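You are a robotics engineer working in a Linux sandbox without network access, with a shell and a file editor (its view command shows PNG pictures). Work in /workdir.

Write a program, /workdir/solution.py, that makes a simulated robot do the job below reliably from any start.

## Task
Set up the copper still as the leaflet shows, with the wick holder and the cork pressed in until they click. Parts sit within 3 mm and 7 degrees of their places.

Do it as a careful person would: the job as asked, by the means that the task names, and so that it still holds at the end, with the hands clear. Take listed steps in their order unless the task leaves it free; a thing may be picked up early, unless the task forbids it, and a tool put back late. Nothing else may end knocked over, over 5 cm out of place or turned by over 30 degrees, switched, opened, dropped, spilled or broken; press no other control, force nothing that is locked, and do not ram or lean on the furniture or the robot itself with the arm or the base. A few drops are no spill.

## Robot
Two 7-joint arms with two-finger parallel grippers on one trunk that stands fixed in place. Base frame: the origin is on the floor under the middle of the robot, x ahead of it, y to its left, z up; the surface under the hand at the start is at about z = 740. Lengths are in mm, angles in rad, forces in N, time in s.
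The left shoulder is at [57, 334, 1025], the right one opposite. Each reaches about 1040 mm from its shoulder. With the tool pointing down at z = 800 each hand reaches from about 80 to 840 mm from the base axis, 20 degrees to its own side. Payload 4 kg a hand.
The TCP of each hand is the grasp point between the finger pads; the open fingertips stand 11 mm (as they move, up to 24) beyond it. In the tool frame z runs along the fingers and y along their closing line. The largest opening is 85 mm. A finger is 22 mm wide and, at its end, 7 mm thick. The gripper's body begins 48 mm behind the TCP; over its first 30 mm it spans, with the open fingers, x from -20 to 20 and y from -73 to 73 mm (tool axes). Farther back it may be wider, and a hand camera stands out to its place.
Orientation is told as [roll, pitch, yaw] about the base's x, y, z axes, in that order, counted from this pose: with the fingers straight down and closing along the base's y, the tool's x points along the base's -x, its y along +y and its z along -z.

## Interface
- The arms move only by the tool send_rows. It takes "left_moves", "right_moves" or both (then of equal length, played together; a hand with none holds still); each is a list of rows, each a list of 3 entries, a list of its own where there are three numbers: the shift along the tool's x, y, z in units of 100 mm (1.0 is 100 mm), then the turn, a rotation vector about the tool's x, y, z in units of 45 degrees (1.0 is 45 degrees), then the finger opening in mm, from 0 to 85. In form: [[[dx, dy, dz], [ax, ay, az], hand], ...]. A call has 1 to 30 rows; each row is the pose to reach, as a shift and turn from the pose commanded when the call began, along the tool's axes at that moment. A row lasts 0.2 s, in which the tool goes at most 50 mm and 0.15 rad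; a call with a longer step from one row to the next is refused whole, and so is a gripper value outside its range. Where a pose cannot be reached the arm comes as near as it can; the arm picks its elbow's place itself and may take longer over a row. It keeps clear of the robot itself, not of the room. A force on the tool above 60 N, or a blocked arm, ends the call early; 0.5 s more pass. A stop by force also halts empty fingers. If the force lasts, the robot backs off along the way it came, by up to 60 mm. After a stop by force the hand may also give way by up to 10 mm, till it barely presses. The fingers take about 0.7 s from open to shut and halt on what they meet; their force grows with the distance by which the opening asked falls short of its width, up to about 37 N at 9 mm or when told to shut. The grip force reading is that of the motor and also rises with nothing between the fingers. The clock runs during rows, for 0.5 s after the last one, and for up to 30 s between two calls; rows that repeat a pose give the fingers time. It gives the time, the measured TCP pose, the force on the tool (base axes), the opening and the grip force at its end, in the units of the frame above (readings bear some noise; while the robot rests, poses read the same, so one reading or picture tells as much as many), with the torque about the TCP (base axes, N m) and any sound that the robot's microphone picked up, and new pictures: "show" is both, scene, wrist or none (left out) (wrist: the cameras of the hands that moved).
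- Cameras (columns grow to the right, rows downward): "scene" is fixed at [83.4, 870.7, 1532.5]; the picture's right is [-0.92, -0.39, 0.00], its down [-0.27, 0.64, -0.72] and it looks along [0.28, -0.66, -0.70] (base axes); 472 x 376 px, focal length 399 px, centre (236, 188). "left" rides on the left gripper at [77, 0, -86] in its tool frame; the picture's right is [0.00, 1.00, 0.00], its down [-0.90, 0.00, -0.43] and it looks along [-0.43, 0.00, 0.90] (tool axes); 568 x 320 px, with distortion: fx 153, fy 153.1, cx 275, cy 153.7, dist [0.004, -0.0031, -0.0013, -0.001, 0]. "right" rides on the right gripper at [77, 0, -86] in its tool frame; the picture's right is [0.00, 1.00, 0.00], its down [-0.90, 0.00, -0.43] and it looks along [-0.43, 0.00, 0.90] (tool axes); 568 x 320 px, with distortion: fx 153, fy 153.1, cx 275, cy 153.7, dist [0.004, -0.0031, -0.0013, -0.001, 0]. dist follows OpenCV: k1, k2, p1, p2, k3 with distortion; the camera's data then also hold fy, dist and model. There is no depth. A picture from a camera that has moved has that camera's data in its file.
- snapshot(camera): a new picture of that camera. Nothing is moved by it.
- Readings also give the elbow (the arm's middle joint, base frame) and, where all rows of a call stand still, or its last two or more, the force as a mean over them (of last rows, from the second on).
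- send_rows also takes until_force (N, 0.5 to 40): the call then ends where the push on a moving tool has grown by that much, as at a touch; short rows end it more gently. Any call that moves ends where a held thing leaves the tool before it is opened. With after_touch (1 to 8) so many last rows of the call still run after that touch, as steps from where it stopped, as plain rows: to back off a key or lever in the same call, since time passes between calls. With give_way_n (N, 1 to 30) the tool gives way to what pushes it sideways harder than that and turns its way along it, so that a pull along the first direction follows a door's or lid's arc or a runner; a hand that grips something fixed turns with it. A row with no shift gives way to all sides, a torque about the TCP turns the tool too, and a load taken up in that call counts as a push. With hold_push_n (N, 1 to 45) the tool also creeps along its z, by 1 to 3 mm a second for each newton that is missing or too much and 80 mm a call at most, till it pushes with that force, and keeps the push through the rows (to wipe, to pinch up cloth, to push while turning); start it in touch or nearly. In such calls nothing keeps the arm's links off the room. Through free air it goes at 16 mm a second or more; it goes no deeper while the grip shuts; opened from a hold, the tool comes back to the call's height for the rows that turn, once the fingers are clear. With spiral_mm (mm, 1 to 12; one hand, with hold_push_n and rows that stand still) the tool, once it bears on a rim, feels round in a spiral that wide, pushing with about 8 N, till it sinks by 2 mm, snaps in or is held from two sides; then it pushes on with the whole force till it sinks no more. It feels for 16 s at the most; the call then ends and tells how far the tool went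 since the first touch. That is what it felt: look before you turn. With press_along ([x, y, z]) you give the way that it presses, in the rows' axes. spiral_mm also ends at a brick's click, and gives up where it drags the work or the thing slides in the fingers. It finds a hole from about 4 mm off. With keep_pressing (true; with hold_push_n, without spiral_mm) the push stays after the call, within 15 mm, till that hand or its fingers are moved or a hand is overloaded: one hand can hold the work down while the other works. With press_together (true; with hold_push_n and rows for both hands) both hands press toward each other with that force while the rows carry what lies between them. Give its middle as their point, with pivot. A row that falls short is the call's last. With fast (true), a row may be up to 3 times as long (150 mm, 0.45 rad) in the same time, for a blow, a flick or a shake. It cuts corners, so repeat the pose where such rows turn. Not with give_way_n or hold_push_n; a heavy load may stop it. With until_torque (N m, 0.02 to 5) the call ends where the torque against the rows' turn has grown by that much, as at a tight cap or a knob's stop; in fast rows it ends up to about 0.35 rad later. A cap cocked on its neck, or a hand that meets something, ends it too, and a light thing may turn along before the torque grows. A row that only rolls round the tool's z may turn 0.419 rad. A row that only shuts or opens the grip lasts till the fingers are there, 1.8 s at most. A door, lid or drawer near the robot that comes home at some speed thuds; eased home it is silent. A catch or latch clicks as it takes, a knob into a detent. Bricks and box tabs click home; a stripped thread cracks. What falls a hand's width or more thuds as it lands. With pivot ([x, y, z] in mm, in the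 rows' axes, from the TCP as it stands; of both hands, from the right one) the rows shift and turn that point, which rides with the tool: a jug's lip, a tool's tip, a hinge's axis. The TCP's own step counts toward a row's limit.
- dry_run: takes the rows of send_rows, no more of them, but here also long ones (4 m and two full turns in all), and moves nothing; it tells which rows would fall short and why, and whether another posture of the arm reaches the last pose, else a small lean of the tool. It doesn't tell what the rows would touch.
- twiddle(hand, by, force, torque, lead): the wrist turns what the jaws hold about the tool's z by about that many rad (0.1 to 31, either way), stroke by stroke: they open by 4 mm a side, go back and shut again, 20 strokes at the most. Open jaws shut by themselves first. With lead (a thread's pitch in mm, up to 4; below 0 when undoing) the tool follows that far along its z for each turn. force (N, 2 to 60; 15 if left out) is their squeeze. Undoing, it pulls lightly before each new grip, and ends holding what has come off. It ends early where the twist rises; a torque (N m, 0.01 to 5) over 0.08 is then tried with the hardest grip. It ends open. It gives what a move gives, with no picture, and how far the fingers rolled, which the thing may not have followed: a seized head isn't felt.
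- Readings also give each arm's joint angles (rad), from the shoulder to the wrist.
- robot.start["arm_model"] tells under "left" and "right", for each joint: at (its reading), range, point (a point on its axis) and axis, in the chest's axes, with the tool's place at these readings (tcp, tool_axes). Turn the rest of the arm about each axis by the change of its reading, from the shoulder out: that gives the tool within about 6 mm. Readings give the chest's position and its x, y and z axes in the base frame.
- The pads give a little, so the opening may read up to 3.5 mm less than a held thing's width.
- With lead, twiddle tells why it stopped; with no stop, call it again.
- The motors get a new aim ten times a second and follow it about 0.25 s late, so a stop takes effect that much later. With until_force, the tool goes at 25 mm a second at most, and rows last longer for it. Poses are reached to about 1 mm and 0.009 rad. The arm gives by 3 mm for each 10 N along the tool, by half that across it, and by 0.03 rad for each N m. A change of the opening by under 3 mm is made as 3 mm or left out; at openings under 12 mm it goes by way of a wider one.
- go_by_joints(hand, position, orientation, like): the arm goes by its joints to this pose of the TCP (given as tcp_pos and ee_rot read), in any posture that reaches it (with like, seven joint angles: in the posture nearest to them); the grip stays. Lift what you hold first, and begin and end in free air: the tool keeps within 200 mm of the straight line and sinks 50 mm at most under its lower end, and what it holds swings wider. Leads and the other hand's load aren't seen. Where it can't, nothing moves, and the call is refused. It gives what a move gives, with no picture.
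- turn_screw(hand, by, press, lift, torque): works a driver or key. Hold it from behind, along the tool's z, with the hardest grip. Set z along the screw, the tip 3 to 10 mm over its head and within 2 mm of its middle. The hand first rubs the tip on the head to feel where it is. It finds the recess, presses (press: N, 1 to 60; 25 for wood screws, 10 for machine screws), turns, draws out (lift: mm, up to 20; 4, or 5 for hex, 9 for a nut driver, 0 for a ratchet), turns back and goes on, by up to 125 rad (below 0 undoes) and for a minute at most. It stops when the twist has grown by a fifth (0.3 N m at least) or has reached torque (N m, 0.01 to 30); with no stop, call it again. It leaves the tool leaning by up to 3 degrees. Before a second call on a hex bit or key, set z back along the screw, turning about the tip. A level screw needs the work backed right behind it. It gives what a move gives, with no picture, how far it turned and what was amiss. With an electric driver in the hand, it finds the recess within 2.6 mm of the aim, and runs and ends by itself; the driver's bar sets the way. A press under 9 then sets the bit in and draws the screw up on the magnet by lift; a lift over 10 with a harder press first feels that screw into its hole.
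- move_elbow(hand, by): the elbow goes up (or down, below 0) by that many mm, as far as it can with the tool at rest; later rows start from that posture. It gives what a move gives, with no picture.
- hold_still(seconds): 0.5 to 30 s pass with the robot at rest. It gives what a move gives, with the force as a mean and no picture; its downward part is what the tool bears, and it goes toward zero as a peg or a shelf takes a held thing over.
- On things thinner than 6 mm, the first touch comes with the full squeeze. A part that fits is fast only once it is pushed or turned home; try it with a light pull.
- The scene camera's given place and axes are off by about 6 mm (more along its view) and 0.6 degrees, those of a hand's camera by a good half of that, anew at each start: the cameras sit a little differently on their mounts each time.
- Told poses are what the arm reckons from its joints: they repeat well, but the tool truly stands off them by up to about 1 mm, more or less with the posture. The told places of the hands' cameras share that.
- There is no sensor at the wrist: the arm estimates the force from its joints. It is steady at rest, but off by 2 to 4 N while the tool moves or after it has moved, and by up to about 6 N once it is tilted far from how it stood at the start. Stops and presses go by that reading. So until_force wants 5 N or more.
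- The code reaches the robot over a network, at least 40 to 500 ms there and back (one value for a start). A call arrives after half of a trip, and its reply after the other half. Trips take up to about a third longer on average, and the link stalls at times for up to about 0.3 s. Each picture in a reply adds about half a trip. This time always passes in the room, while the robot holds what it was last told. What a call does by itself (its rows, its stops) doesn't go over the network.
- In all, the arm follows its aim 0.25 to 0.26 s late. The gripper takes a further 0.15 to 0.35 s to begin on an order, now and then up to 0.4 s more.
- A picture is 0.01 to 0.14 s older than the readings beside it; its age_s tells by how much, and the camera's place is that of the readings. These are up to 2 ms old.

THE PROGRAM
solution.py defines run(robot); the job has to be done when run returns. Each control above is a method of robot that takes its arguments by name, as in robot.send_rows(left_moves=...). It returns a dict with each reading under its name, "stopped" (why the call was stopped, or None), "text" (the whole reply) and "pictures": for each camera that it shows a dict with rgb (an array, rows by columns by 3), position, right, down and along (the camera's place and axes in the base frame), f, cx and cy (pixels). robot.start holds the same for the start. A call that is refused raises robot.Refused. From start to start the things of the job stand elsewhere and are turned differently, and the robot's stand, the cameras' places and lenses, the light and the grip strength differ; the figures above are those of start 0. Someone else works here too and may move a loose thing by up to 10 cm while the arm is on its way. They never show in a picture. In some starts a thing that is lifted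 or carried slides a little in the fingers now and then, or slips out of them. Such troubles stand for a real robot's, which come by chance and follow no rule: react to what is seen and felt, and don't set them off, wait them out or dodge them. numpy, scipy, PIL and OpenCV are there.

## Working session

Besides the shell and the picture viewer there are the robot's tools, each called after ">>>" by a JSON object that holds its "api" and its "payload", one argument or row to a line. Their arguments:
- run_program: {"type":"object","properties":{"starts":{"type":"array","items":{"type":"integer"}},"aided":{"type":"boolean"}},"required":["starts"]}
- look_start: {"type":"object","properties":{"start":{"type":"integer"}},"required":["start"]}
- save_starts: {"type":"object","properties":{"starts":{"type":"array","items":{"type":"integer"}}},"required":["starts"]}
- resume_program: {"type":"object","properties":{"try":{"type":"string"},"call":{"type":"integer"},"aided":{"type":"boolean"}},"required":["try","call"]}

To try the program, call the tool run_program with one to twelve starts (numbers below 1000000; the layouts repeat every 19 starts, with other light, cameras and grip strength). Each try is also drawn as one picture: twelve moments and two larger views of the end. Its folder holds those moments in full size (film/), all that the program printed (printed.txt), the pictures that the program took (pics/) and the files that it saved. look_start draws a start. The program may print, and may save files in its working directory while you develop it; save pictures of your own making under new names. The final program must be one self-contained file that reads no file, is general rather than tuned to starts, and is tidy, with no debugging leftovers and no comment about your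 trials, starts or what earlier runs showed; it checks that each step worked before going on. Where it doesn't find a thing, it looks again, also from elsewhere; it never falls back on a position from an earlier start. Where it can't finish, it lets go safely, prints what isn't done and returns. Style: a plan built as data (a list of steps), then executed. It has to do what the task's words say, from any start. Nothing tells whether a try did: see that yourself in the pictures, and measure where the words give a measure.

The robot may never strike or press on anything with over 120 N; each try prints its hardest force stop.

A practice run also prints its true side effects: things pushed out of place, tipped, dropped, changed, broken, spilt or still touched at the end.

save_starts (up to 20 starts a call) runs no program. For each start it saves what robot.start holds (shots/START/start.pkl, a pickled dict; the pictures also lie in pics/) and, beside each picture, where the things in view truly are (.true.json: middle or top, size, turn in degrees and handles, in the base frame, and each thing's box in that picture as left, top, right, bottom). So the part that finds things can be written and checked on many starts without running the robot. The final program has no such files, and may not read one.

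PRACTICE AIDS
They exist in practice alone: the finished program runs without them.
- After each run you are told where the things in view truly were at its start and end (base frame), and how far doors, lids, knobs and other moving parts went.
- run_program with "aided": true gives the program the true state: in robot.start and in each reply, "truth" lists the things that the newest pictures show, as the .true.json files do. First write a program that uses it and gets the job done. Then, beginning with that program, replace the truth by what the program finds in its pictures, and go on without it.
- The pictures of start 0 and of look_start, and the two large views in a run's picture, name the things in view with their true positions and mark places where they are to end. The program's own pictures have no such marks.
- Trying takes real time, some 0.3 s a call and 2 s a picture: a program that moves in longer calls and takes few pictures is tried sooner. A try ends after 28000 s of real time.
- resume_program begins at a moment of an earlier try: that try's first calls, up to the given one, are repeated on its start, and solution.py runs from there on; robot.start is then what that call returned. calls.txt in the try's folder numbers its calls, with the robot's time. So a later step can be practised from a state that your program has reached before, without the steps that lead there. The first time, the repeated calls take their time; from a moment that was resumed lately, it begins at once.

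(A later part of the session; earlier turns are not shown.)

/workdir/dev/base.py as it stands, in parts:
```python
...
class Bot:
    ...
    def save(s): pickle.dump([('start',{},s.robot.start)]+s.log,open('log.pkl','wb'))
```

```bash
cd /workdir; export OMP_NUM_THREADS=1 OPENBLAS_NUM_THREADS=1; python3 fin.py | grep -v "unused local"; wc solution.py; grep -n "note(\|DEV\|open(\|pickle" solution.py | head; python3 -c "import solution; print(len(solution.PLAN))"; cp solution.py solution_031.py; cp -r src src_031; diff solution.py solution_026.py | head -120
```

```text
2691 lines; long: []
used once: []
[]
  2690  17587 142794 solution.py
20
1089,1092c1089,1090
<         """The same for an arm that runs through these points.  The elbow is broader than the rest,
<         which counts where it is low enough to meet the sill."""
<         bulge = np.interp(spine[1, 2] - TABLE, (480, 580), (16, 0))
<         least = min(FAR, self.wall_clearance(spine) - radius, self.wall_clearance(spine[1:2]) - radius - bulge)
---
>         """The same for an arm that runs through these points."""
>         least = min(FAR, self.wall_clearance(spine) - radius)
1288,1291c1286
<     def arm_clearance(self, joints):
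<         return self.room.arm_clearance(self.chain.spine(joints), [*self.room.bodies(), self.other.parked])
< 
<     def ease(self, joints, margin=ROOMY / 2):
---
>     def ease(self, joints, margin=5.0):
1293,1294c1288,1291
<         leeway = self.chain.leeway(joints)
<         return -1.0 if leeway > 0 and self.arm_clearance(joints) < margin else leeway
---
>         leeway, obstacles = self.chain.leeway(joints), [*self.room.bodies(), self.other.parked]
>         if leeway > 0 and self.room.arm_clearance(self.chain.spine(joints), obstacles) < margin:
>             return -1.0
>         return leeway
1308,1309c1305
<         least = min(LEEWAY / 2, self.chain.leeway(joints) - 0.02)
<         nearest = min(ROOMY / 2, self.arm_clearance(joints) - 2)
---
>         least = min(LEEWAY / 2, self.ease(joints) - 0.02)
1312c1308
<             if joints is None or self.ease(joints, nearest) < least:
---
>             if joints is None or self.ease(joints) < least:
1459,1463c1455,1457
<         """Brings the elbow up again if it has swung to the side by a twist of the upper arm, or toward something."""
<         joints, upright = self.reading("joint angles"), self.chain.posture(self.aim)
<         cramped = upright is not None and self.arm_clearance(joints) < min(2 * ROOMY, self.arm_clearance(upright) - 5)
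<         if cramped or abs(joints[2]) > twist:
<             if upright is not None and self.clearance(self.aim, self.boxes()) > 2 * ROOMY:
---
>         """Brings the elbow up again if it has swung to the side by a twist of the upper arm."""
>         if abs(self.reading("joint angles")[2]) > twist:
>             if self.clearance(self.aim, self.boxes()) > 2 * ROOMY and self.chain.posture(self.aim) is not None:
2587,2588c2581
<         """Pushes a part home with the fingertips, which shut a little above its shoulder.  If the hand has to lean,
<         their lower edge bears on the part's middle, as a push on its rim would cock it."""
---
>         """Pushes a part home with the fingertips, which shut a little above its shoulder."""
2592,2593c2585,2586
<             axes = tool_axes(heading_of(hand.aim) + yaw + hand.failures, lean)
<             tool = pose(shoulder + UP * 7.5 - axes @ (np.sign(lean) * (PAD - 1), 0, fingertip(0)), axes)
---
>             axes, height = tool_axes(heading_of(hand.aim) + yaw + hand.failures, lean), 7.5 + 8 * abs(lean)
>             tool = pose(shoulder + UP * height - axes[:, 2] * fingertip(0), axes)
2601c2594
<             hand.bear_down(42, 12)
---
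>             hand.bear_down(42, height + 2)
```

>>> {"api": "run_program", "payload": {
  "starts": [439,440,441,443,445,447,449,452,454,456],
  "aided": false
}}

```text
start 439: the program ran to its end; ended at 1216 s after 655 calls; force stops 0; side effects: none; picture: runs/031_start439/film.png
truly, at the start (base frame, mm): still board middle [533.0, 38.0, 756.0], turned -92.0 degrees; spirit lamp middle [345.0, 409.0, 753.0], turned -180.0 degrees; iron leg middle [370.0, 158.0, 786.0], turned -87.0 degrees; iron leg middle [372.0, 111.0, 786.0], turned -87.0 degrees; iron leg middle [375.0, 64.0, 786.0], turned -87.0 degrees; trivet ring middle [754.0, 404.0, 746.0], turned 161.0 degrees; copper boiler middle [638.0, 248.0, 774.0], turned -92.0 degrees; sieve plate middle [354.0, 253.0, 748.0], turned 168.0 degrees; copper column middle [601.0, 371.0, 768.0], turned -137.0 degrees; lavender basket middle [437.0, 480.0, 763.0], turned 98.0 degrees; onion dome middle [461.0, 276.0, 770.0], turned 5.0 degrees; blue flask middle [445.0, -173.0, 765.0], turned 87.0 degrees; small funnel middle [475.0, -456.0, 756.0], turned 4.0 degrees; cooler tripod middle [531.0, -185.0, 786.0], turned -56.0 degrees; cooler can middle [515.0, -343.0, 787.0], turned -52.0 degrees; cooling coil middle [541.0, -393.0, 760.0], turned -20.0 degrees
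truly, at the end (base frame, mm): still board middle [533.0, 38.0, 756.0], turned -92.0 degrees; iron leg middle [511.0, 146.0, 792.0], turned -97.0 degrees; trivet ring middle [532.0, 108.0, 818.0], turned 28.0 degrees; lavender basket middle [537.0, 101.0, 916.0], turned -2.0 degrees; onion dome middle [537.0, 101.0, 951.0], turned -15.0 degrees; blue flask middle [532.0, -33.0, 783.0], turned 87.0 degrees; cooler tripod middle [538.0, -34.0, 804.0], turned -92.0 degrees; cooler can middle [531.0, -33.0, 889.0], turned -22.0 degrees; cooling coil middle [530.0, -34.0, 895.0], turned -13.0 degrees; cooler lid middle [531.0, -34.0, 939.0], turned -172.0 degrees; swan neck pipe middle [534.0, 34.0, 978.0], turned -93.0 degrees; thermometer middle [537.0, 100.0, 1014.0], turned 126.0 degrees
The still is set up.

start 440: the program ran to its end; ended at 1284 s after 713 calls; force stops 0; side effects: none; picture: runs/031_start440/film.png
truly, at the start (base frame, mm): still board middle [544.0, 61.0, 756.0], turned -92.0 degrees; spirit lamp middle [337.0, 46.0, 753.0], turned -24.0 degrees; iron leg middle [399.0, 211.0, 786.0], turned -90.0 degrees; iron leg middle [399.0, 164.0, 786.0], turned -90.0 degrees; iron leg middle [399.0, 117.0, 786.0], turned -90.0 degrees; trivet ring middle [668.0, 514.0, 746.0], turned -89.0 degrees; copper boiler middle [534.0, 319.0, 774.0], turned -173.0 degrees; sieve plate middle [416.0, 516.0, 748.0], turned -47.0 degrees; copper column middle [521.0, 576.0, 768.0], turned -34.0 degrees; lavender basket middle [447.0, 433.0, 763.0], turned 73.0 degrees; onion dome middle [662.0, 259.0, 770.0], turned 81.0 degrees; blue flask middle [346.0, -88.0, 765.0], turned 176.0 degrees; small funnel middle [521.0, -295.0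, 756.0], turned -177.0 degrees; cooler tripod middle [802.0, -252.0, 786.0], turned -82.0 degrees; cooler can middle [549.0, -222.0, 787.0], turned -173.0 degrees; cooling coil middle [612.0, -382.0, 761.0], turned 88.0 degrees
truly, at the end (base frame, mm): still board middle [544.0, 61.0, 756.0], turned -92.0 degrees; spirit lamp middle [546.0, 122.0, 771.0], turned -35.0 degrees; iron leg middle [598.0, 121.0, 792.0], turned -40.0 degrees; iron leg middle [522.0, 169.0, 792.0], turned -100.0 degrees; iron leg middle [519.0, 78.0, 792.0], turned -99.0 degrees; trivet ring middle [555.0, 122.0, 818.0], turned -92.0 degrees; copper boiler middle [546.0, 124.0, 850.0], turned 167.0 degrees; copper column middle [547.0, 124.0, 903.0], turned -84.0 degrees; onion dome middle [547.0, 123.0, 951.0], turned 71.0 degrees; blue flask middle [542.0, -12.0, 783.0], turned 166.0 degrees; small funnel middle [541.0, -11.0, 812.0], turned -147.0 degrees; cooler tripod middle [549.0, -12.0, 804.0], turned -92.0 degrees; cooler can middle [541.0, -11.0, 889.0], turned -163.0 degrees; cooling coil middle [541.0, -12.0, 895.0], turned 63.0 degrees; cooler lid middle [541.0, -11.0, 939.0], turned -18.0 degrees; swan neck pipe middle [544.0, 57.0, 978.0], turned -92.0 degrees
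The still is set up.

start 441: the program ran to its end; ended at 135 s after 41 calls; force stops 0; side effects: none; picture: runs/031_start441/film.png
truly, at the start (base frame, mm): still board middle [530.0, 55.0, 756.0], turned -175.0 degrees; spirit lamp middle [386.0, 428.0, 753.0], turned 116.0 degrees; iron leg middle [355.0, 223.0, 786.0], turned -90.0 degrees; iron leg middle [355.0, 176.0, 786.0], turned -90.0 degrees; iron leg middle [356.0, 129.0, 786.0], turned -90.0 degrees; trivet ring middle [646.0, 512.0, 746.0], turned -45.0 degrees; copper boiler middle [625.0, 296.0, 774.0], turned -107.0 degrees; sieve plate middle [441.0, 350.0, 748.0], turned -173.0 degrees; copper column middle [451.0, 535.0, 768.0], turned -31.0 degrees; lavender basket middle [261.0, 413.0, 763.0], turned 139.0 degrees; onion dome middle [449.0, 257.0, 770.0], turned -89.0 degrees; blue flask middle [737.0, -193.0, 765.0], turned 130.0 degrees; small funnel middle [298.0, -257.0, 756.0], turned 98.0 degrees; cooler tripod middle [372.0, -411.0, 786.0], turned 54.0 degrees; cooler can middle [477.0, -326.0, 787.0], turned -92.0 degrees; cooling coil middle [525.0, -118.0, 761.0], turned 12.0 degrees
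truly, at the end (base frame, mm): still board middle [530.0, 55.0, 756.0], turned -175.0 degrees; spirit lamp middle [386.0, 428.0, 753.0], turned 116.0 degrees; iron leg middle [355.0, 223.0, 786.0], turned -90.0 degrees; iron leg middle [355.0, 176.0, 786.0], turned -90.0 degrees; iron leg middle [356.0, 129.0, 786.0], turned -90.0 degrees; trivet ring middle [646.0, 512.0, 746.0], turned -45.0 degrees; copper boiler middle [625.0, 296.0, 774.0], turned -107.0 degrees; sieve plate middle [441.0, 350.0, 748.0], turned -173.0 degrees; copper column middle [451.0, 535.0, 768.0], turned -31.0 degrees; lavender basket middle [261.0, 413.0, 763.0], turned 139.0 degrees; onion dome middle [449.0, 257.0, 770.0], turned -89.0 degrees; blue flask middle [737.0, -193.0, 765.0], turned 130.0 degrees; small funnel middle [298.0, -257.0, 756.0], turned 98.0 degrees; cooler tripod middle [372.0, -411.0, 786.0], turned 54.0 degrees; cooler can middle [477.0, -326.0, 787.0], turned -92.0 degrees; cooling coil middle [525.0, -118.0, 761.0], turned 12.0 degrees
Given up, as the board or the leaflet is not to be seen. Not fitted: lamp, flask, wick holder, funnel, first leg, second leg, third leg, trivet, tripod, boiler, can, sieve, coil, column, lid, basket, dome, pipe, cork, thermometer

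start 443: the program ran to its end; ended at 1230 s after 671 calls; force stops 0; side effects: none; picture: runs/031_start443/film.png
truly, at the start (base frame, mm): still board middle [524.0, 35.0, 756.0], turned -92.0 degrees; spirit lamp middle [479.0, 480.0, 753.0], turned -22.0 degrees; iron leg middle [417.0, 159.0, 786.0], turned -91.0 degrees; iron leg middle [416.0, 112.0, 786.0], turned -91.0 degrees; iron leg middle [416.0, 65.0, 786.0], turned -91.0 degrees; trivet ring middle [665.0, 468.0, 746.0], turned 175.0 degrees; copper boiler middle [627.0, 261.0, 774.0], turned -88.0 degrees; sieve plate middle [336.0, 151.0, 748.0], turned -115.0 degrees; copper column middle [346.0, 18.0, 768.0], turned -81.0 degrees; lavender basket middle [753.0, 283.0, 763.0], turned 70.0 degrees; onion dome middle [507.0, 284.0, 770.0], turned -47.0 degrees; blue flask middle [500.0, -440.0, 765.0], turned -164.0 degrees; small funnel middle [337.0, -69.0, 756.0], turned -172.0 degrees; cooler tripod middle [383.0, -313.0, 786.0], turned -106.0 degrees; cooler can middle [670.0, 4.0, 787.0], turned 97.0 degrees; cooling coil middle [336.0, -431.0, 761.0], turned -71.0 degrees
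truly, at the end (base frame, mm): still board middle [524.0, 35.0, 756.0], turned -92.0 degrees; spirit lamp middle [526.0, 97.0, 771.0], turned -72.0 degrees; iron leg middle [578.0, 95.0, 792.0], turned -101.0 degrees; iron leg middle [502.0, 143.0, 792.0], turned -91.0 degrees; iron leg middle [499.0, 53.0, 792.0], turned -101.0 degrees; trivet ring middle [522.0, 89.0, 818.0], turned 148.0 degrees; copper boiler middle [526.0, 97.0, 850.0], turned -108.0 degrees; copper column middle [526.0, 97.0, 903.0], turned -90.0 degrees; onion dome middle [525.0, 97.0, 951.0], turned -67.0 degrees; blue flask middle [522.0, -37.0, 783.0], turned -124.0 degrees; small funnel middle [522.0, -37.0, 812.0], turned -151.0 degrees; cooler tripod middle [530.0, -37.0, 804.0], turned -92.0 degrees; cooler can middle [522.0, -36.0, 889.0], turned 87.0 degrees; cooling coil middle [522.0, -37.0, 895.0], turned -23.0 degrees; cooler lid middle [522.0, -37.0, 939.0], turned 46.0 degrees; swan neck pipe middle [524.0, 31.0, 978.0], turned -91.0 degrees
The still is set up.

start 445: the program ran to its end; ended at 1274 s after 714 calls; force stops 0; side effects: none; picture: runs/031_start445/film.png
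truly, at the start (base frame, mm): still board middle [638.0, 79.0, 756.0], turned -99.0 degrees; spirit lamp middle [789.0, 115.0, 753.0], turned 154.0 degrees; iron leg middle [513.0, 213.0, 786.0], turned -92.0 degrees; iron leg middle [511.0, 166.0, 786.0], turned -92.0 degrees; iron leg middle [510.0, 119.0, 786.0], turned -92.0 degrees; trivet ring middle [838.0, 501.0, 746.0], turned 83.0 degrees; copper boiler middle [729.0, 337.0, 774.0], turned 169.0 degrees; sieve plate middle [511.0, 416.0, 748.0], turned -61.0 degrees; copper column middle [606.0, 418.0, 768.0], turned -54.0 degrees; lavender basket middle [548.0, 583.0, 763.0], turned -116.0 degrees; onion dome middle [589.0, 282.0, 770.0], turned -103.0 degrees; blue flask middle [547.0, -156.0, 765.0], turned 52.0 degrees; small funnel middle [427.0, -55.0, 756.0], turned 23.0 degrees; cooler tripod middle [634.0, -129.0, 786.0], turned -70.0 degrees; cooler can middle [650.0, -252.0, 787.0], turned -78.0 degrees; cooling coil middle [539.0, -282.0, 761.0], turned -141.0 degrees
truly, at the end (base frame, mm): still board middle [638.0, 79.0, 756.0], turned -99.0 degrees; trivet ring middle [644.0, 148.0, 818.0], turned 21.0 degrees; copper boiler middle [647.0, 140.0, 850.0], turned 149.0 degrees; copper column middle [647.0, 141.0, 903.0], turned -82.0 degrees; onion dome middle [648.0, 140.0, 951.0], turned -113.0 degrees; blue flask middle [627.0, 8.0, 783.0], turned 64.0 degrees; cooler tripod middle [634.0, 7.0, 804.0], turned -99.0 degrees; cooler can middle [626.0, 8.0, 889.0], turned -78.0 degrees; cooling coil middle [626.0, 8.0, 895.0], turned 52.0 degrees; cooler lid middle [626.0, 8.0, 939.0], turned 34.0 degrees; swan neck pipe middle [637.0, 75.0, 978.0], turned -100.0 degrees; thermometer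 middle [649.0, 141.0, 1014.0], turned -73.0 degrees
Fitting the flask: the cork got out of place.
Fitting the column: the column slipped out of the fingers.
The still is set up.

start 447: the program ran to its end; ended at 1490 s after 793 calls; force stops 0; side effects: none; picture: runs/031_start447/film.png
truly, at the start (base frame, mm): still board middle [650.0, -80.0, 756.0], turned -90.0 degrees; spirit lamp middle [492.0, 143.0, 753.0], turned -107.0 degrees; iron leg middle [499.0, 61.0, 786.0], turned -90.0 degrees; iron leg middle [499.0, 14.0, 786.0], turned -90.0 degrees; iron leg middle [500.0, -33.0, 786.0], turned -90.0 degrees; trivet ring middle [672.0, 241.0, 746.0], turned -168.0 degrees; copper boiler middle [833.0, 234.0, 774.0], turned -143.0 degrees; sieve plate middle [601.0, 128.0, 748.0], turned -108.0 degrees; copper column middle [489.0, 410.0, 768.0], turned 9.0 degrees; lavender basket middle [540.0, 270.0, 763.0], turned 91.0 degrees; onion dome middle [446.0, 271.0, 770.0], turned -101.0 degrees; blue flask middle [547.0, -308.0, 765.0], turned 5.0 degrees; small funnel middle [456.0, 53.0, 756.0], turned 72.0 degrees; cooler tripod middle [437.0, -381.0, 786.0], turned 149.0 degrees; cooler can middle [647.0, -359.0, 787.0], turned -94.0 degrees; cooling coil middle [624.0, -569.0, 761.0], turned -15.0 degrees
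truly, at the end (base frame, mm): still board middle [650.0, -80.0, 756.0], turned -90.0 degrees; spirit lamp middle [650.0, -18.0, 771.0], turned -127.0 degrees; iron leg middle [701.0, -17.0, 792.0], turned -30.0 degrees; iron leg middle [624.0, 27.0, 792.0], turned -110.0 degrees; trivet ring middle [645.0, -25.0, 818.0], turned 150.0 degrees; copper boiler middle [650.0, -18.0, 850.0], turned -163.0 degrees; copper column middle [650.0, -18.0, 903.0], turned -121.0 degrees; onion dome middle [649.0, -18.0, 951.0], turned -131.0 degrees; blue flask middle [650.0, -152.0, 783.0], turned 25.0 degrees; small funnel middle [649.0, -152.0, 812.0], turned 92.0 degrees; cooler tripod middle [646.0, -158.0, 804.0], turned 150.0 degrees; cooler can middle [649.0, -151.0, 889.0], turned -73.0 degrees; cooler lid middle [649.0, -152.0, 939.0], turned -84.0 degrees; swan neck pipe middle [649.0, -84.0, 978.0], turned -91.0 degrees; thermometer middle [650.0, -18.0, 1014.0], turned 28.0 degrees; bored cork middle [650.0, -18.0, 1009.0], turned 59.0 degrees
Fitting the wick holder: the wick holder slipped out of the fingers.
The still is set up.

start 449: the program ran to its end; ended at 1458 s after 710 calls; force stops 0; side effects: none; picture: runs/031_start449/film.png
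truly, at the start (base frame, mm): still board middle [520.0, 24.0, 756.0], turned -81.0 degrees; spirit lamp middle [616.0, 216.0, 753.0], turned 135.0 degrees; iron leg middle [394.0, 129.0, 786.0], turned -91.0 degrees; iron leg middle [393.0, 82.0, 786.0], turned -91.0 degrees; iron leg middle [392.0, 35.0, 786.0], turned -91.0 degrees; trivet ring middle [608.0, 498.0, 746.0], turned 51.0 degrees; copper boiler middle [569.0, 332.0, 774.0], turned 177.0 degrees; sieve plate middle [362.0, 380.0, 748.0], turned 92.0 degrees; copper column middle [462.0, 386.0, 768.0], turned -158.0 degrees; lavender basket middle [397.0, 507.0, 763.0], turned -129.0 degrees; onion dome middle [427.0, 259.0, 770.0], turned 144.0 degrees; blue flask middle [413.0, -510.0, 765.0], turned -58.0 degrees; small funnel middle [328.0, -187.0, 756.0], turned -25.0 degrees; cooler tripod middle [463.0, -241.0, 786.0], turned -68.0 degrees; cooler can middle [507.0, -451.0, 787.0], turned -8.0 degrees; cooling coil middle [499.0, -313.0, 761.0], turned -172.0 degrees
truly, at the end (base frame, mm): still board middle [520.0, 24.0, 756.0], turned -81.0 degrees; iron leg middle [477.0, 126.0, 792.0], turned -91.0 degrees; iron leg middle [492.0, 37.0, 792.0], turned -101.0 degrees; trivet ring middle [505.0, 93.0, 818.0], turned 39.0 degrees; copper boiler middle [510.0, 86.0, 850.0], turned 147.0 degrees; copper column middle [510.0, 85.0, 903.0], turned -159.0 degrees; onion dome middle [510.0, 86.0, 951.0], turned 124.0 degrees; blue flask middle [532.0, -47.0, 783.0], turned -128.0 degrees; cooler tripod middle [538.0, -46.0, 804.0], turned -81.0 degrees; cooler can middle [531.0, -47.0, 889.0], turned 42.0 degrees; cooler lid middle [531.0, -47.0, 939.0], turned 137.0 degrees; swan neck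 pipe middle [520.0, 20.0, 978.0], turned -81.0 degrees; thermometer middle [510.0, 85.0, 1014.0], turned -107.0 degrees
Fitting the wick holder: the thermometer got out of place.
The still is set up.

start 452: the program ran to its end; ended at 1743 s after 845 calls; force stops 0; side effects: none; picture: runs/031_start452/film.png
truly, at the start (base frame, mm): still board middle [596.0, -43.0, 756.0], turned -84.0 degrees; spirit lamp middle [375.0, 139.0, 753.0], turned -167.0 degrees; iron leg middle [441.0, 173.0, 786.0], turned -90.0 degrees; iron leg middle [441.0, 126.0, 786.0], turned -90.0 degrees; iron leg middle [441.0, 79.0, 786.0], turned -90.0 degrees; trivet ring middle [700.0, 361.0, 746.0], turned -90.0 degrees; copper boiler middle [602.0, 200.0, 774.0], turned 104.0 degrees; sieve plate middle [440.0, 452.0, 748.0], turned -111.0 degrees; copper column middle [551.0, 327.0, 768.0], turned -20.0 degrees; lavender basket middle [445.0, 274.0, 763.0], turned 43.0 degrees; onion dome middle [742.0, -49.0, 770.0], turned 18.0 degrees; blue flask middle [755.0, -203.0, 765.0], turned 61.0 degrees; small funnel middle [377.0, 49.0, 756.0], turned -60.0 degrees; cooler tripod middle [577.0, -248.0, 786.0], turned 150.0 degrees; cooler can middle [447.0, -221.0, 787.0], turned 75.0 degrees; cooling coil middle [762.0, -563.0, 760.0], turned 127.0 degrees
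truly, at the end (base frame, mm): still board middle [596.0, -43.0, 756.0], turned -84.0 degrees; spirit lamp middle [590.0, 20.0, 771.0], turned -176.0 degrees; iron leg middle [641.0, 24.0, 792.0], turned -110.0 degrees; iron leg middle [559.0, 61.0, 792.0], turned -113.0 degrees; iron leg middle [568.0, -28.0, 792.0], turned -117.0 degrees; trivet ring middle [598.0, 20.0, 818.0], turned -84.0 degrees; copper boiler middle [589.0, 19.0, 850.0], turned 84.0 degrees; copper column middle [589.0, 19.0, 903.0], turned -49.0 degrees; onion dome middle [589.0, 19.0, 951.0], turned 28.0 degrees; blue flask middle [603.0, -113.0, 783.0], turned 101.0 degrees; cooler tripod middle [600.0, -120.0, 804.0], turned 156.0 degrees; cooler can middle [602.0, -114.0, 889.0], turned 75.0 degrees; cooler lid middle [603.0, -114.0, 939.0], turned -123.0 degrees; swan neck pipe middle [596.0, -47.0, 978.0], turned -84.0 degrees; thermometer middle [589.0, 18.0, 1014.0], turned -46.0 degrees; wick holder middle [590.0, 20.0, 790.0], turned 179.0 degrees
Fitting the wick holder: the wick holder got out of place.
Fitting the third leg: the leg rack got out of place.
Fitting the trivet: the trivet slipped out of the fingers.
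Fitting the lid: the lid slipped out of the fingers.
The still is set up.

start 454: the program ran to its end; ended at 1558 s after 867 calls; force stops 0; side effects: none; picture: runs/031_start454/film.png
truly, at the start (base frame, mm): still board middle [528.0, -35.0, 756.0], turned -91.0 degrees; spirit lamp middle [281.0, -113.0, 753.0], turned -161.0 degrees; iron leg middle [349.0, 111.0, 786.0], turned -90.0 degrees; iron leg middle [349.0, 64.0, 786.0], turned -90.0 degrees; iron leg middle [349.0, 17.0, 786.0], turned -90.0 degrees; trivet ring middle [655.0, 359.0, 746.0], turned 126.0 degrees; copper boiler middle [636.0, 197.0, 774.0], turned 60.0 degrees; sieve plate middle [488.0, 446.0, 748.0], turned -180.0 degrees; copper column middle [374.0, 420.0, 768.0], turned 177.0 degrees; lavender basket middle [320.0, 276.0, 763.0], turned 20.0 degrees; onion dome middle [445.0, 306.0, 770.0], turned -146.0 degrees; blue flask middle [296.0, -271.0, 765.0], turned -93.0 degrees; small funnel middle [636.0, -132.0, 756.0], turned 96.0 degrees; cooler tripod middle [468.0, -277.0, 786.0], turned 30.0 degrees; cooler can middle [328.0, -430.0, 787.0], turned -172.0 degrees; cooling coil middle [639.0, -279.0, 761.0], turned -10.0 degrees
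truly, at the end (base frame, mm): still board middle [530.0, -33.0, 756.0], turned -90.0 degrees; trivet ring middle [527.0, 22.0, 818.0], turned 150.0 degrees; copper boiler middle [530.0, 29.0, 850.0], turned 40.0 degrees; copper column middle [530.0, 29.0, 903.0], turned -173.0 degrees; onion dome middle [530.0, 29.0, 951.0], turned -162.0 degrees; blue flask middle [530.0, -105.0, 783.0], turned -64.0 degrees; cooler tripod middle [526.0, -100.0, 804.0], turned 30.0 degrees; cooler can middle [529.0, -107.0, 889.0], turned -82.0 degrees; cooling coil middle [529.0, -107.0, 895.0], turned 143.0 degrees; cooler lid middle [529.0, -106.0, 939.0], turned -177.0 degrees; swan neck pipe middle [530.0, -38.0, 978.0], turned -91.0 degrees; thermometer middle [531.0, 28.0, 1014.0], turned 58.0 degrees; bored cork middle [531.0, 28.0, 1009.0], turned -47.0 degrees
Fitting the wick holder: go_by_joints was refused: it found no way there; nothing moved.
Fitting the wick holder: go_by_joints was refused: it found no way there; nothing moved.
Fitting the wick holder: go_by_joints was refused: it found no way there; nothing moved.
Fitting the wick holder: go_by_joints was refused: it found no way there; nothing moved.
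Fitting the wick holder: go_by_joints was refused: it found no way there; nothing moved.
Fitting the wick holder: go_by_joints was refused: it found no way there; nothing moved.
Fitting the wick holder: the basket got out of place.
Fitting the trivet: the trivet slipped out of the fingers.
Fitting the coil: the coil has swung in the fingers.
Fitting the basket: the basket slipped out of the fingers.
Fitting the dome: the dome slipped out of the fingers.
The still is set up.

start 456: the program ran to its end; ended at 1328 s after 659 calls; force stops 0; side effects: none; picture: runs/031_start456/film.png
truly, at the start (base frame, mm): still board middle [531.0, 116.0, 756.0], turned 97.0 degrees; spirit lamp middle [465.0, 602.0, 753.0], turned 108.0 degrees; iron leg middle [274.0, 250.0, 786.0], turned -90.0 degrees; iron leg middle [275.0, 203.0, 786.0], turned -90.0 degrees; iron leg middle [275.0, 156.0, 786.0], turned -90.0 degrees; trivet ring middle [605.0, 539.0, 746.0], turned -30.0 degrees; copper boiler middle [491.0, 336.0, 774.0], turned 95.0 degrees; sieve plate middle [300.0, 328.0, 748.0], turned 86.0 degrees; copper column middle [383.0, 351.0, 768.0], turned 27.0 degrees; lavender basket middle [434.0, 524.0, 763.0], turned 78.0 degrees; onion dome middle [296.0, 514.0, 770.0], turned -18.0 degrees; blue flask middle [217.0, 224.0, 765.0], turned -180.0 degrees; small funnel middle [389.0, -20.0, 756.0], turned 124.0 degrees; cooler tripod middle [440.0, -145.0, 786.0], turned -7.0 degrees; cooler can middle [479.0, -247.0, 787.0], turned -6.0 degrees; cooling coil middle [262.0, -265.0, 761.0], turned 99.0 degrees
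truly, at the end (base frame, mm): still board middle [531.0, 116.0, 756.0], turned 97.0 degrees; iron leg middle [487.0, 49.0, 792.0], turned -117.0 degrees; iron leg middle [570.0, 13.0, 792.0], turned -128.0 degrees; trivet ring middle [542.0, 63.0, 818.0], turned -23.0 degrees; copper boiler middle [539.0, 56.0, 850.0], turned 65.0 degrees; copper column middle [539.0, 56.0, 903.0], turned 6.0 degrees; onion dome middle [539.0, 55.0, 951.0], turned -88.0 degrees; blue flask middle [523.0, 188.0, 783.0], turned 170.0 degrees; cooler tripod middle [525.0, 195.0, 804.0], turned -23.0 degrees; cooler can middle [523.0, 188.0, 889.0], turned 24.0 degrees; cooler lid middle [524.0, 189.0, 939.0], turned -105.0 degrees; swan neck pipe middle [531.0, 121.0, 978.0], turned 97.0 degrees; thermometer middle [539.0, 55.0, 1014.0], turned 140.0 degrees
The still is set up.
```

```bash
cd /workdir; ls runs/031_start441 runs/031_start441/pics runs/031_start441/film | head -80; cat runs/031_start441/calls.txt | cut -c1-150 | head -50; python3 - <<'E'
from PIL import Image
import glob
ims=[]
for k in [439,440,443,445,447,449,452,454,456]:
    f=sorted(glob.glob(f'runs/031_start{k}/film/*.png'))
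    print(k,[x.split('/')[-1] for x in f[-3:]],Image.open(f[-1]).size)
    ims.append(Image.open(f[-1]).convert('RGB'))
w,h=ims[0].size
s=620/w
W,H=int(w*s),int(h*s)
m=Image.new('RGB',(W*3,H*3))
for i,im in enumerate(ims): m.paste(im.resize((W,H)),(i%3*W,i//3*H))
m.save('v/end031.png')
E
grep -n "not to be seen" -B45 -A10 solution.py | sed -n 1,140p
```

```text
runs/031_start441:
calls.txt
film
film.png
pics
printed.txt
solution.py

runs/031_start441/film:
00_0s.png
01_23s.png
02_29s.png
03_46s.png
04_53s.png
05_68s.png
06_75s.png
07_96s.png
08_102s.png
09_115s.png
10_122s.png
11_135s.png

runs/031_start441/pics:
000_left.json
000_left.png
000_right.json
000_right.png
000_scene.json
000_scene.png
001_left.json
001_left.png
002_right.json
002_right.png
005_left.json
005_left.png
007_right.json
007_right.png
011_left.json
011_left.png
018_right.json
018_right.png
027_left.json
027_left.png
037_right.json
037_right.png
046_left.json
046_left.png
053_right.json
053_right.png
1 0.1 s snapshot
2 0.5 s snapshot
3 14.3 s go_by_joints
4 14.5 s snapshot
5 18.6 s go_by_joints
6 18.8 s snapshot
7 22.7 s go_by_joints
8 25.7 s send_rows
9 25.9 s snapshot
10 29.0 s send_rows
11 32.5 s go_by_joints
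12 36.0 s go_by_joints
13 39.4 s send_rows
14 39.6 s snapshot
15 46.3 s send_rows
16 49.8 s go_by_joints
17 53.4 s go_by_joints
18 58.8 s send_rows
19 62.3 s send_rows
20 62.5 s snapshot
21 68.0 s send_rows
22 71.5 s send_rows
23 75.0 s go_by_joints
24 78.6 s go_by_joints
25 84.0 s send_rows
26 86.3 s send_rows
27 86.5 s snapshot
28 96.4 s send_rows
29 98.8 s send_rows
30 102.3 s go_by_joints
31 105.8 s go_by_joints
32 108.6 s send_rows
33 108.8 s snapshot
34 111.7 s send_rows
35 115.2 s go_by_joints
36 118.7 s go_by_joints
37 121.5 s send_rows
38 121.7 s snapshot
39 128.2 s send_rows
40 131.1 s send_rows
41 134.6 s go_by_joints
439 ['09_900s.png', '10_1052s.png', '11_1216s.png'] (640, 400)
440 ['09_984s.png', '10_1154s.png', '11_1284s.png'] (640, 400)
443 ['09_935s.png', '10_1093s.png', '11_1230s.png'] (640, 400)
445 ['09_974s.png', '10_1142s.png', '11_1274s.png'] (640, 400)
447 ['09_1131s.png', '10_1323s.png', '11_1490s.png'] (640, 400)
449 ['09_1092s.png', '10_1283s.png', '11_1458s.png'] (640, 400)
452 ['09_1259s.png', '10_1556s.png', '11_1743s.png'] (640, 400)
454 ['09_1167s.png', '10_1370s.png', '11_1558s.png'] (640, 400)
456 ['09_982s.png', '10_1151s.png', '11_1328s.png'] (640, 400)
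1786-
1787-
1788-class Crew:
1789-    """Both hands, and what is known of the room."""
1790-
1791-    def __init__(self, robot):
1792-        self.link = Link(robot)
1793-        self.hands = [Hand(self.link, "left"), Hand(self.link, "right")]
1794-        self.hands[0].other, self.hands[1].other = self.hands[::-1]
1795-        self.room = None
1796-        self.fitted = []           # the parts that sit on the board
1797-        self.unracked = set()      # those that have left their racks
1798-        self.doubted = set()       # those that have been given up for lost before
1799-        self.haunts = {}           # for a part, the holes that it may have fallen into
1800-        self.chance = np.random.default_rng(0)
1801-
1802-    def others(self, thing):
1803-        return [other for other in self.room.things.values() if other is not thing]
1804-
1805-    def nearest(self, point):
1806-        return sorted(self.hands, key=lambda hand: np.linalg.norm(point[:2] - hand.chain.shoulder[:2]))
1807-
1808-    def overview(self):
1809-        """Finds the table, the leaflet and the board from high above."""
1810-        shots = [hand.look() for hand in self.hands]
1811-        for hand in self.hands:
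1812-            hand.settle_elbow(hand.home)
1813-            shots.append(hand.look())
1814-        for slant in (0.6, 0.9, 0.3):
1815-            self.know_table(Evidence(shots, (0, -1000), (1400, 1100), 6, 0).table())
1816-            middle = self.room.table.mean(0)
1817-            for hand in self.hands:
1818-                shots.append(hand.look_at(np.r_[middle + (120, 130 * hand.side), TABLE + 60],
1819-                                          450, slant, -0.4 * hand.side))
1820-            evidence = Evidence(shots, (0, -1000), (1400, 1100), 6, 110)
1821-            self.know_table(evidence.table())
1822-            evidence.rule_out(~evidence.inside(self.room.table))
1823-            feet = evidence.matches(LEAFLET_FOOT, pose(yaw=-0.7) @ LEAFLET_REST, 1.4, 14)
1824-            upright, leaflet = max((leaflet_in(shots, place) for _, place in feet), key=first, default=(0.0, None))
1825-            flat, board = board_in(evidence, shots)
1826-            if upright > 0.37 and flat > 0.55:
1827-                self.room.add(Thing("leaflet", LEAFLET, leaflet, 8))
1828-                self.room.add(Thing("board", BOARD, board))
1829-                self.room.floor = TABLE + TALLEST
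1830-                return
1831:        raise Trouble("the board or the leaflet is not to be seen")
1832-
1833-    def know_table(self, table):
1834-        if table is None:
1835:            raise Trouble("the table is not to be seen")
1836-        self.room = Room(table)
1837-        for hand in self.hands:
1838-            hand.room = self.room
1839-
1840-    def move_board(self, place):
1841-        """The board is at this place, and with it all that sits on it."""
1842-        board, place = self.room.things["board"], pose((*place[:2, 3], TABLE), yaw=yaw_of(place))
1843-        for thing in (self.room.things[name] for name in self.fitted):
1844-            thing.put(place @ inverse(board.pose) @ thing.pose)
1845-        board.put(place)
1846-
1847-    def find_board(self, hand):
1848-        """Finds the board anew, from high above."""
1849-        board = self.room.things["board"]
1850-        shots = [hand.look_at(board.middle, 420, slant) for slant in (0.0, 0.5)]
1851-        evidence = Evidence(shots, board.middle[:2] - 330, board.middle[:2] + 330, 6, 110)
1852-        quality, place = board_in(evidence, shots)
1853-        if quality < 0.55:
1854:            raise Trouble("the board is not to be seen")
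1855-        self.move_board(place @ pose(yaw=np.pi * (place[:3, 0] @ board.pose[:3, 0] < 0)))
1856-
1857-    def calibrate(self, hand):
1858-        """Corrects how the hand's camera sits, by views of the board from several sides."""
1859-        board = self.room.things["board"]
1860-        for more in (0, 0.3, -0.3):
1861-            bearing = np.arctan2(*(board.middle - hand.chain.shoulder)[1::-1]) + more
1862-            shots = [hand.look_at(board.middle, 210, slant, bearing + hand.side * yaw)
1863-                     for yaw, slant in ((0.6, 0.7), (1.6, 0.15), (3.0, 0.0), (4.4, 0.3), (5.5, 0.55))]
1864-            fits = []
```

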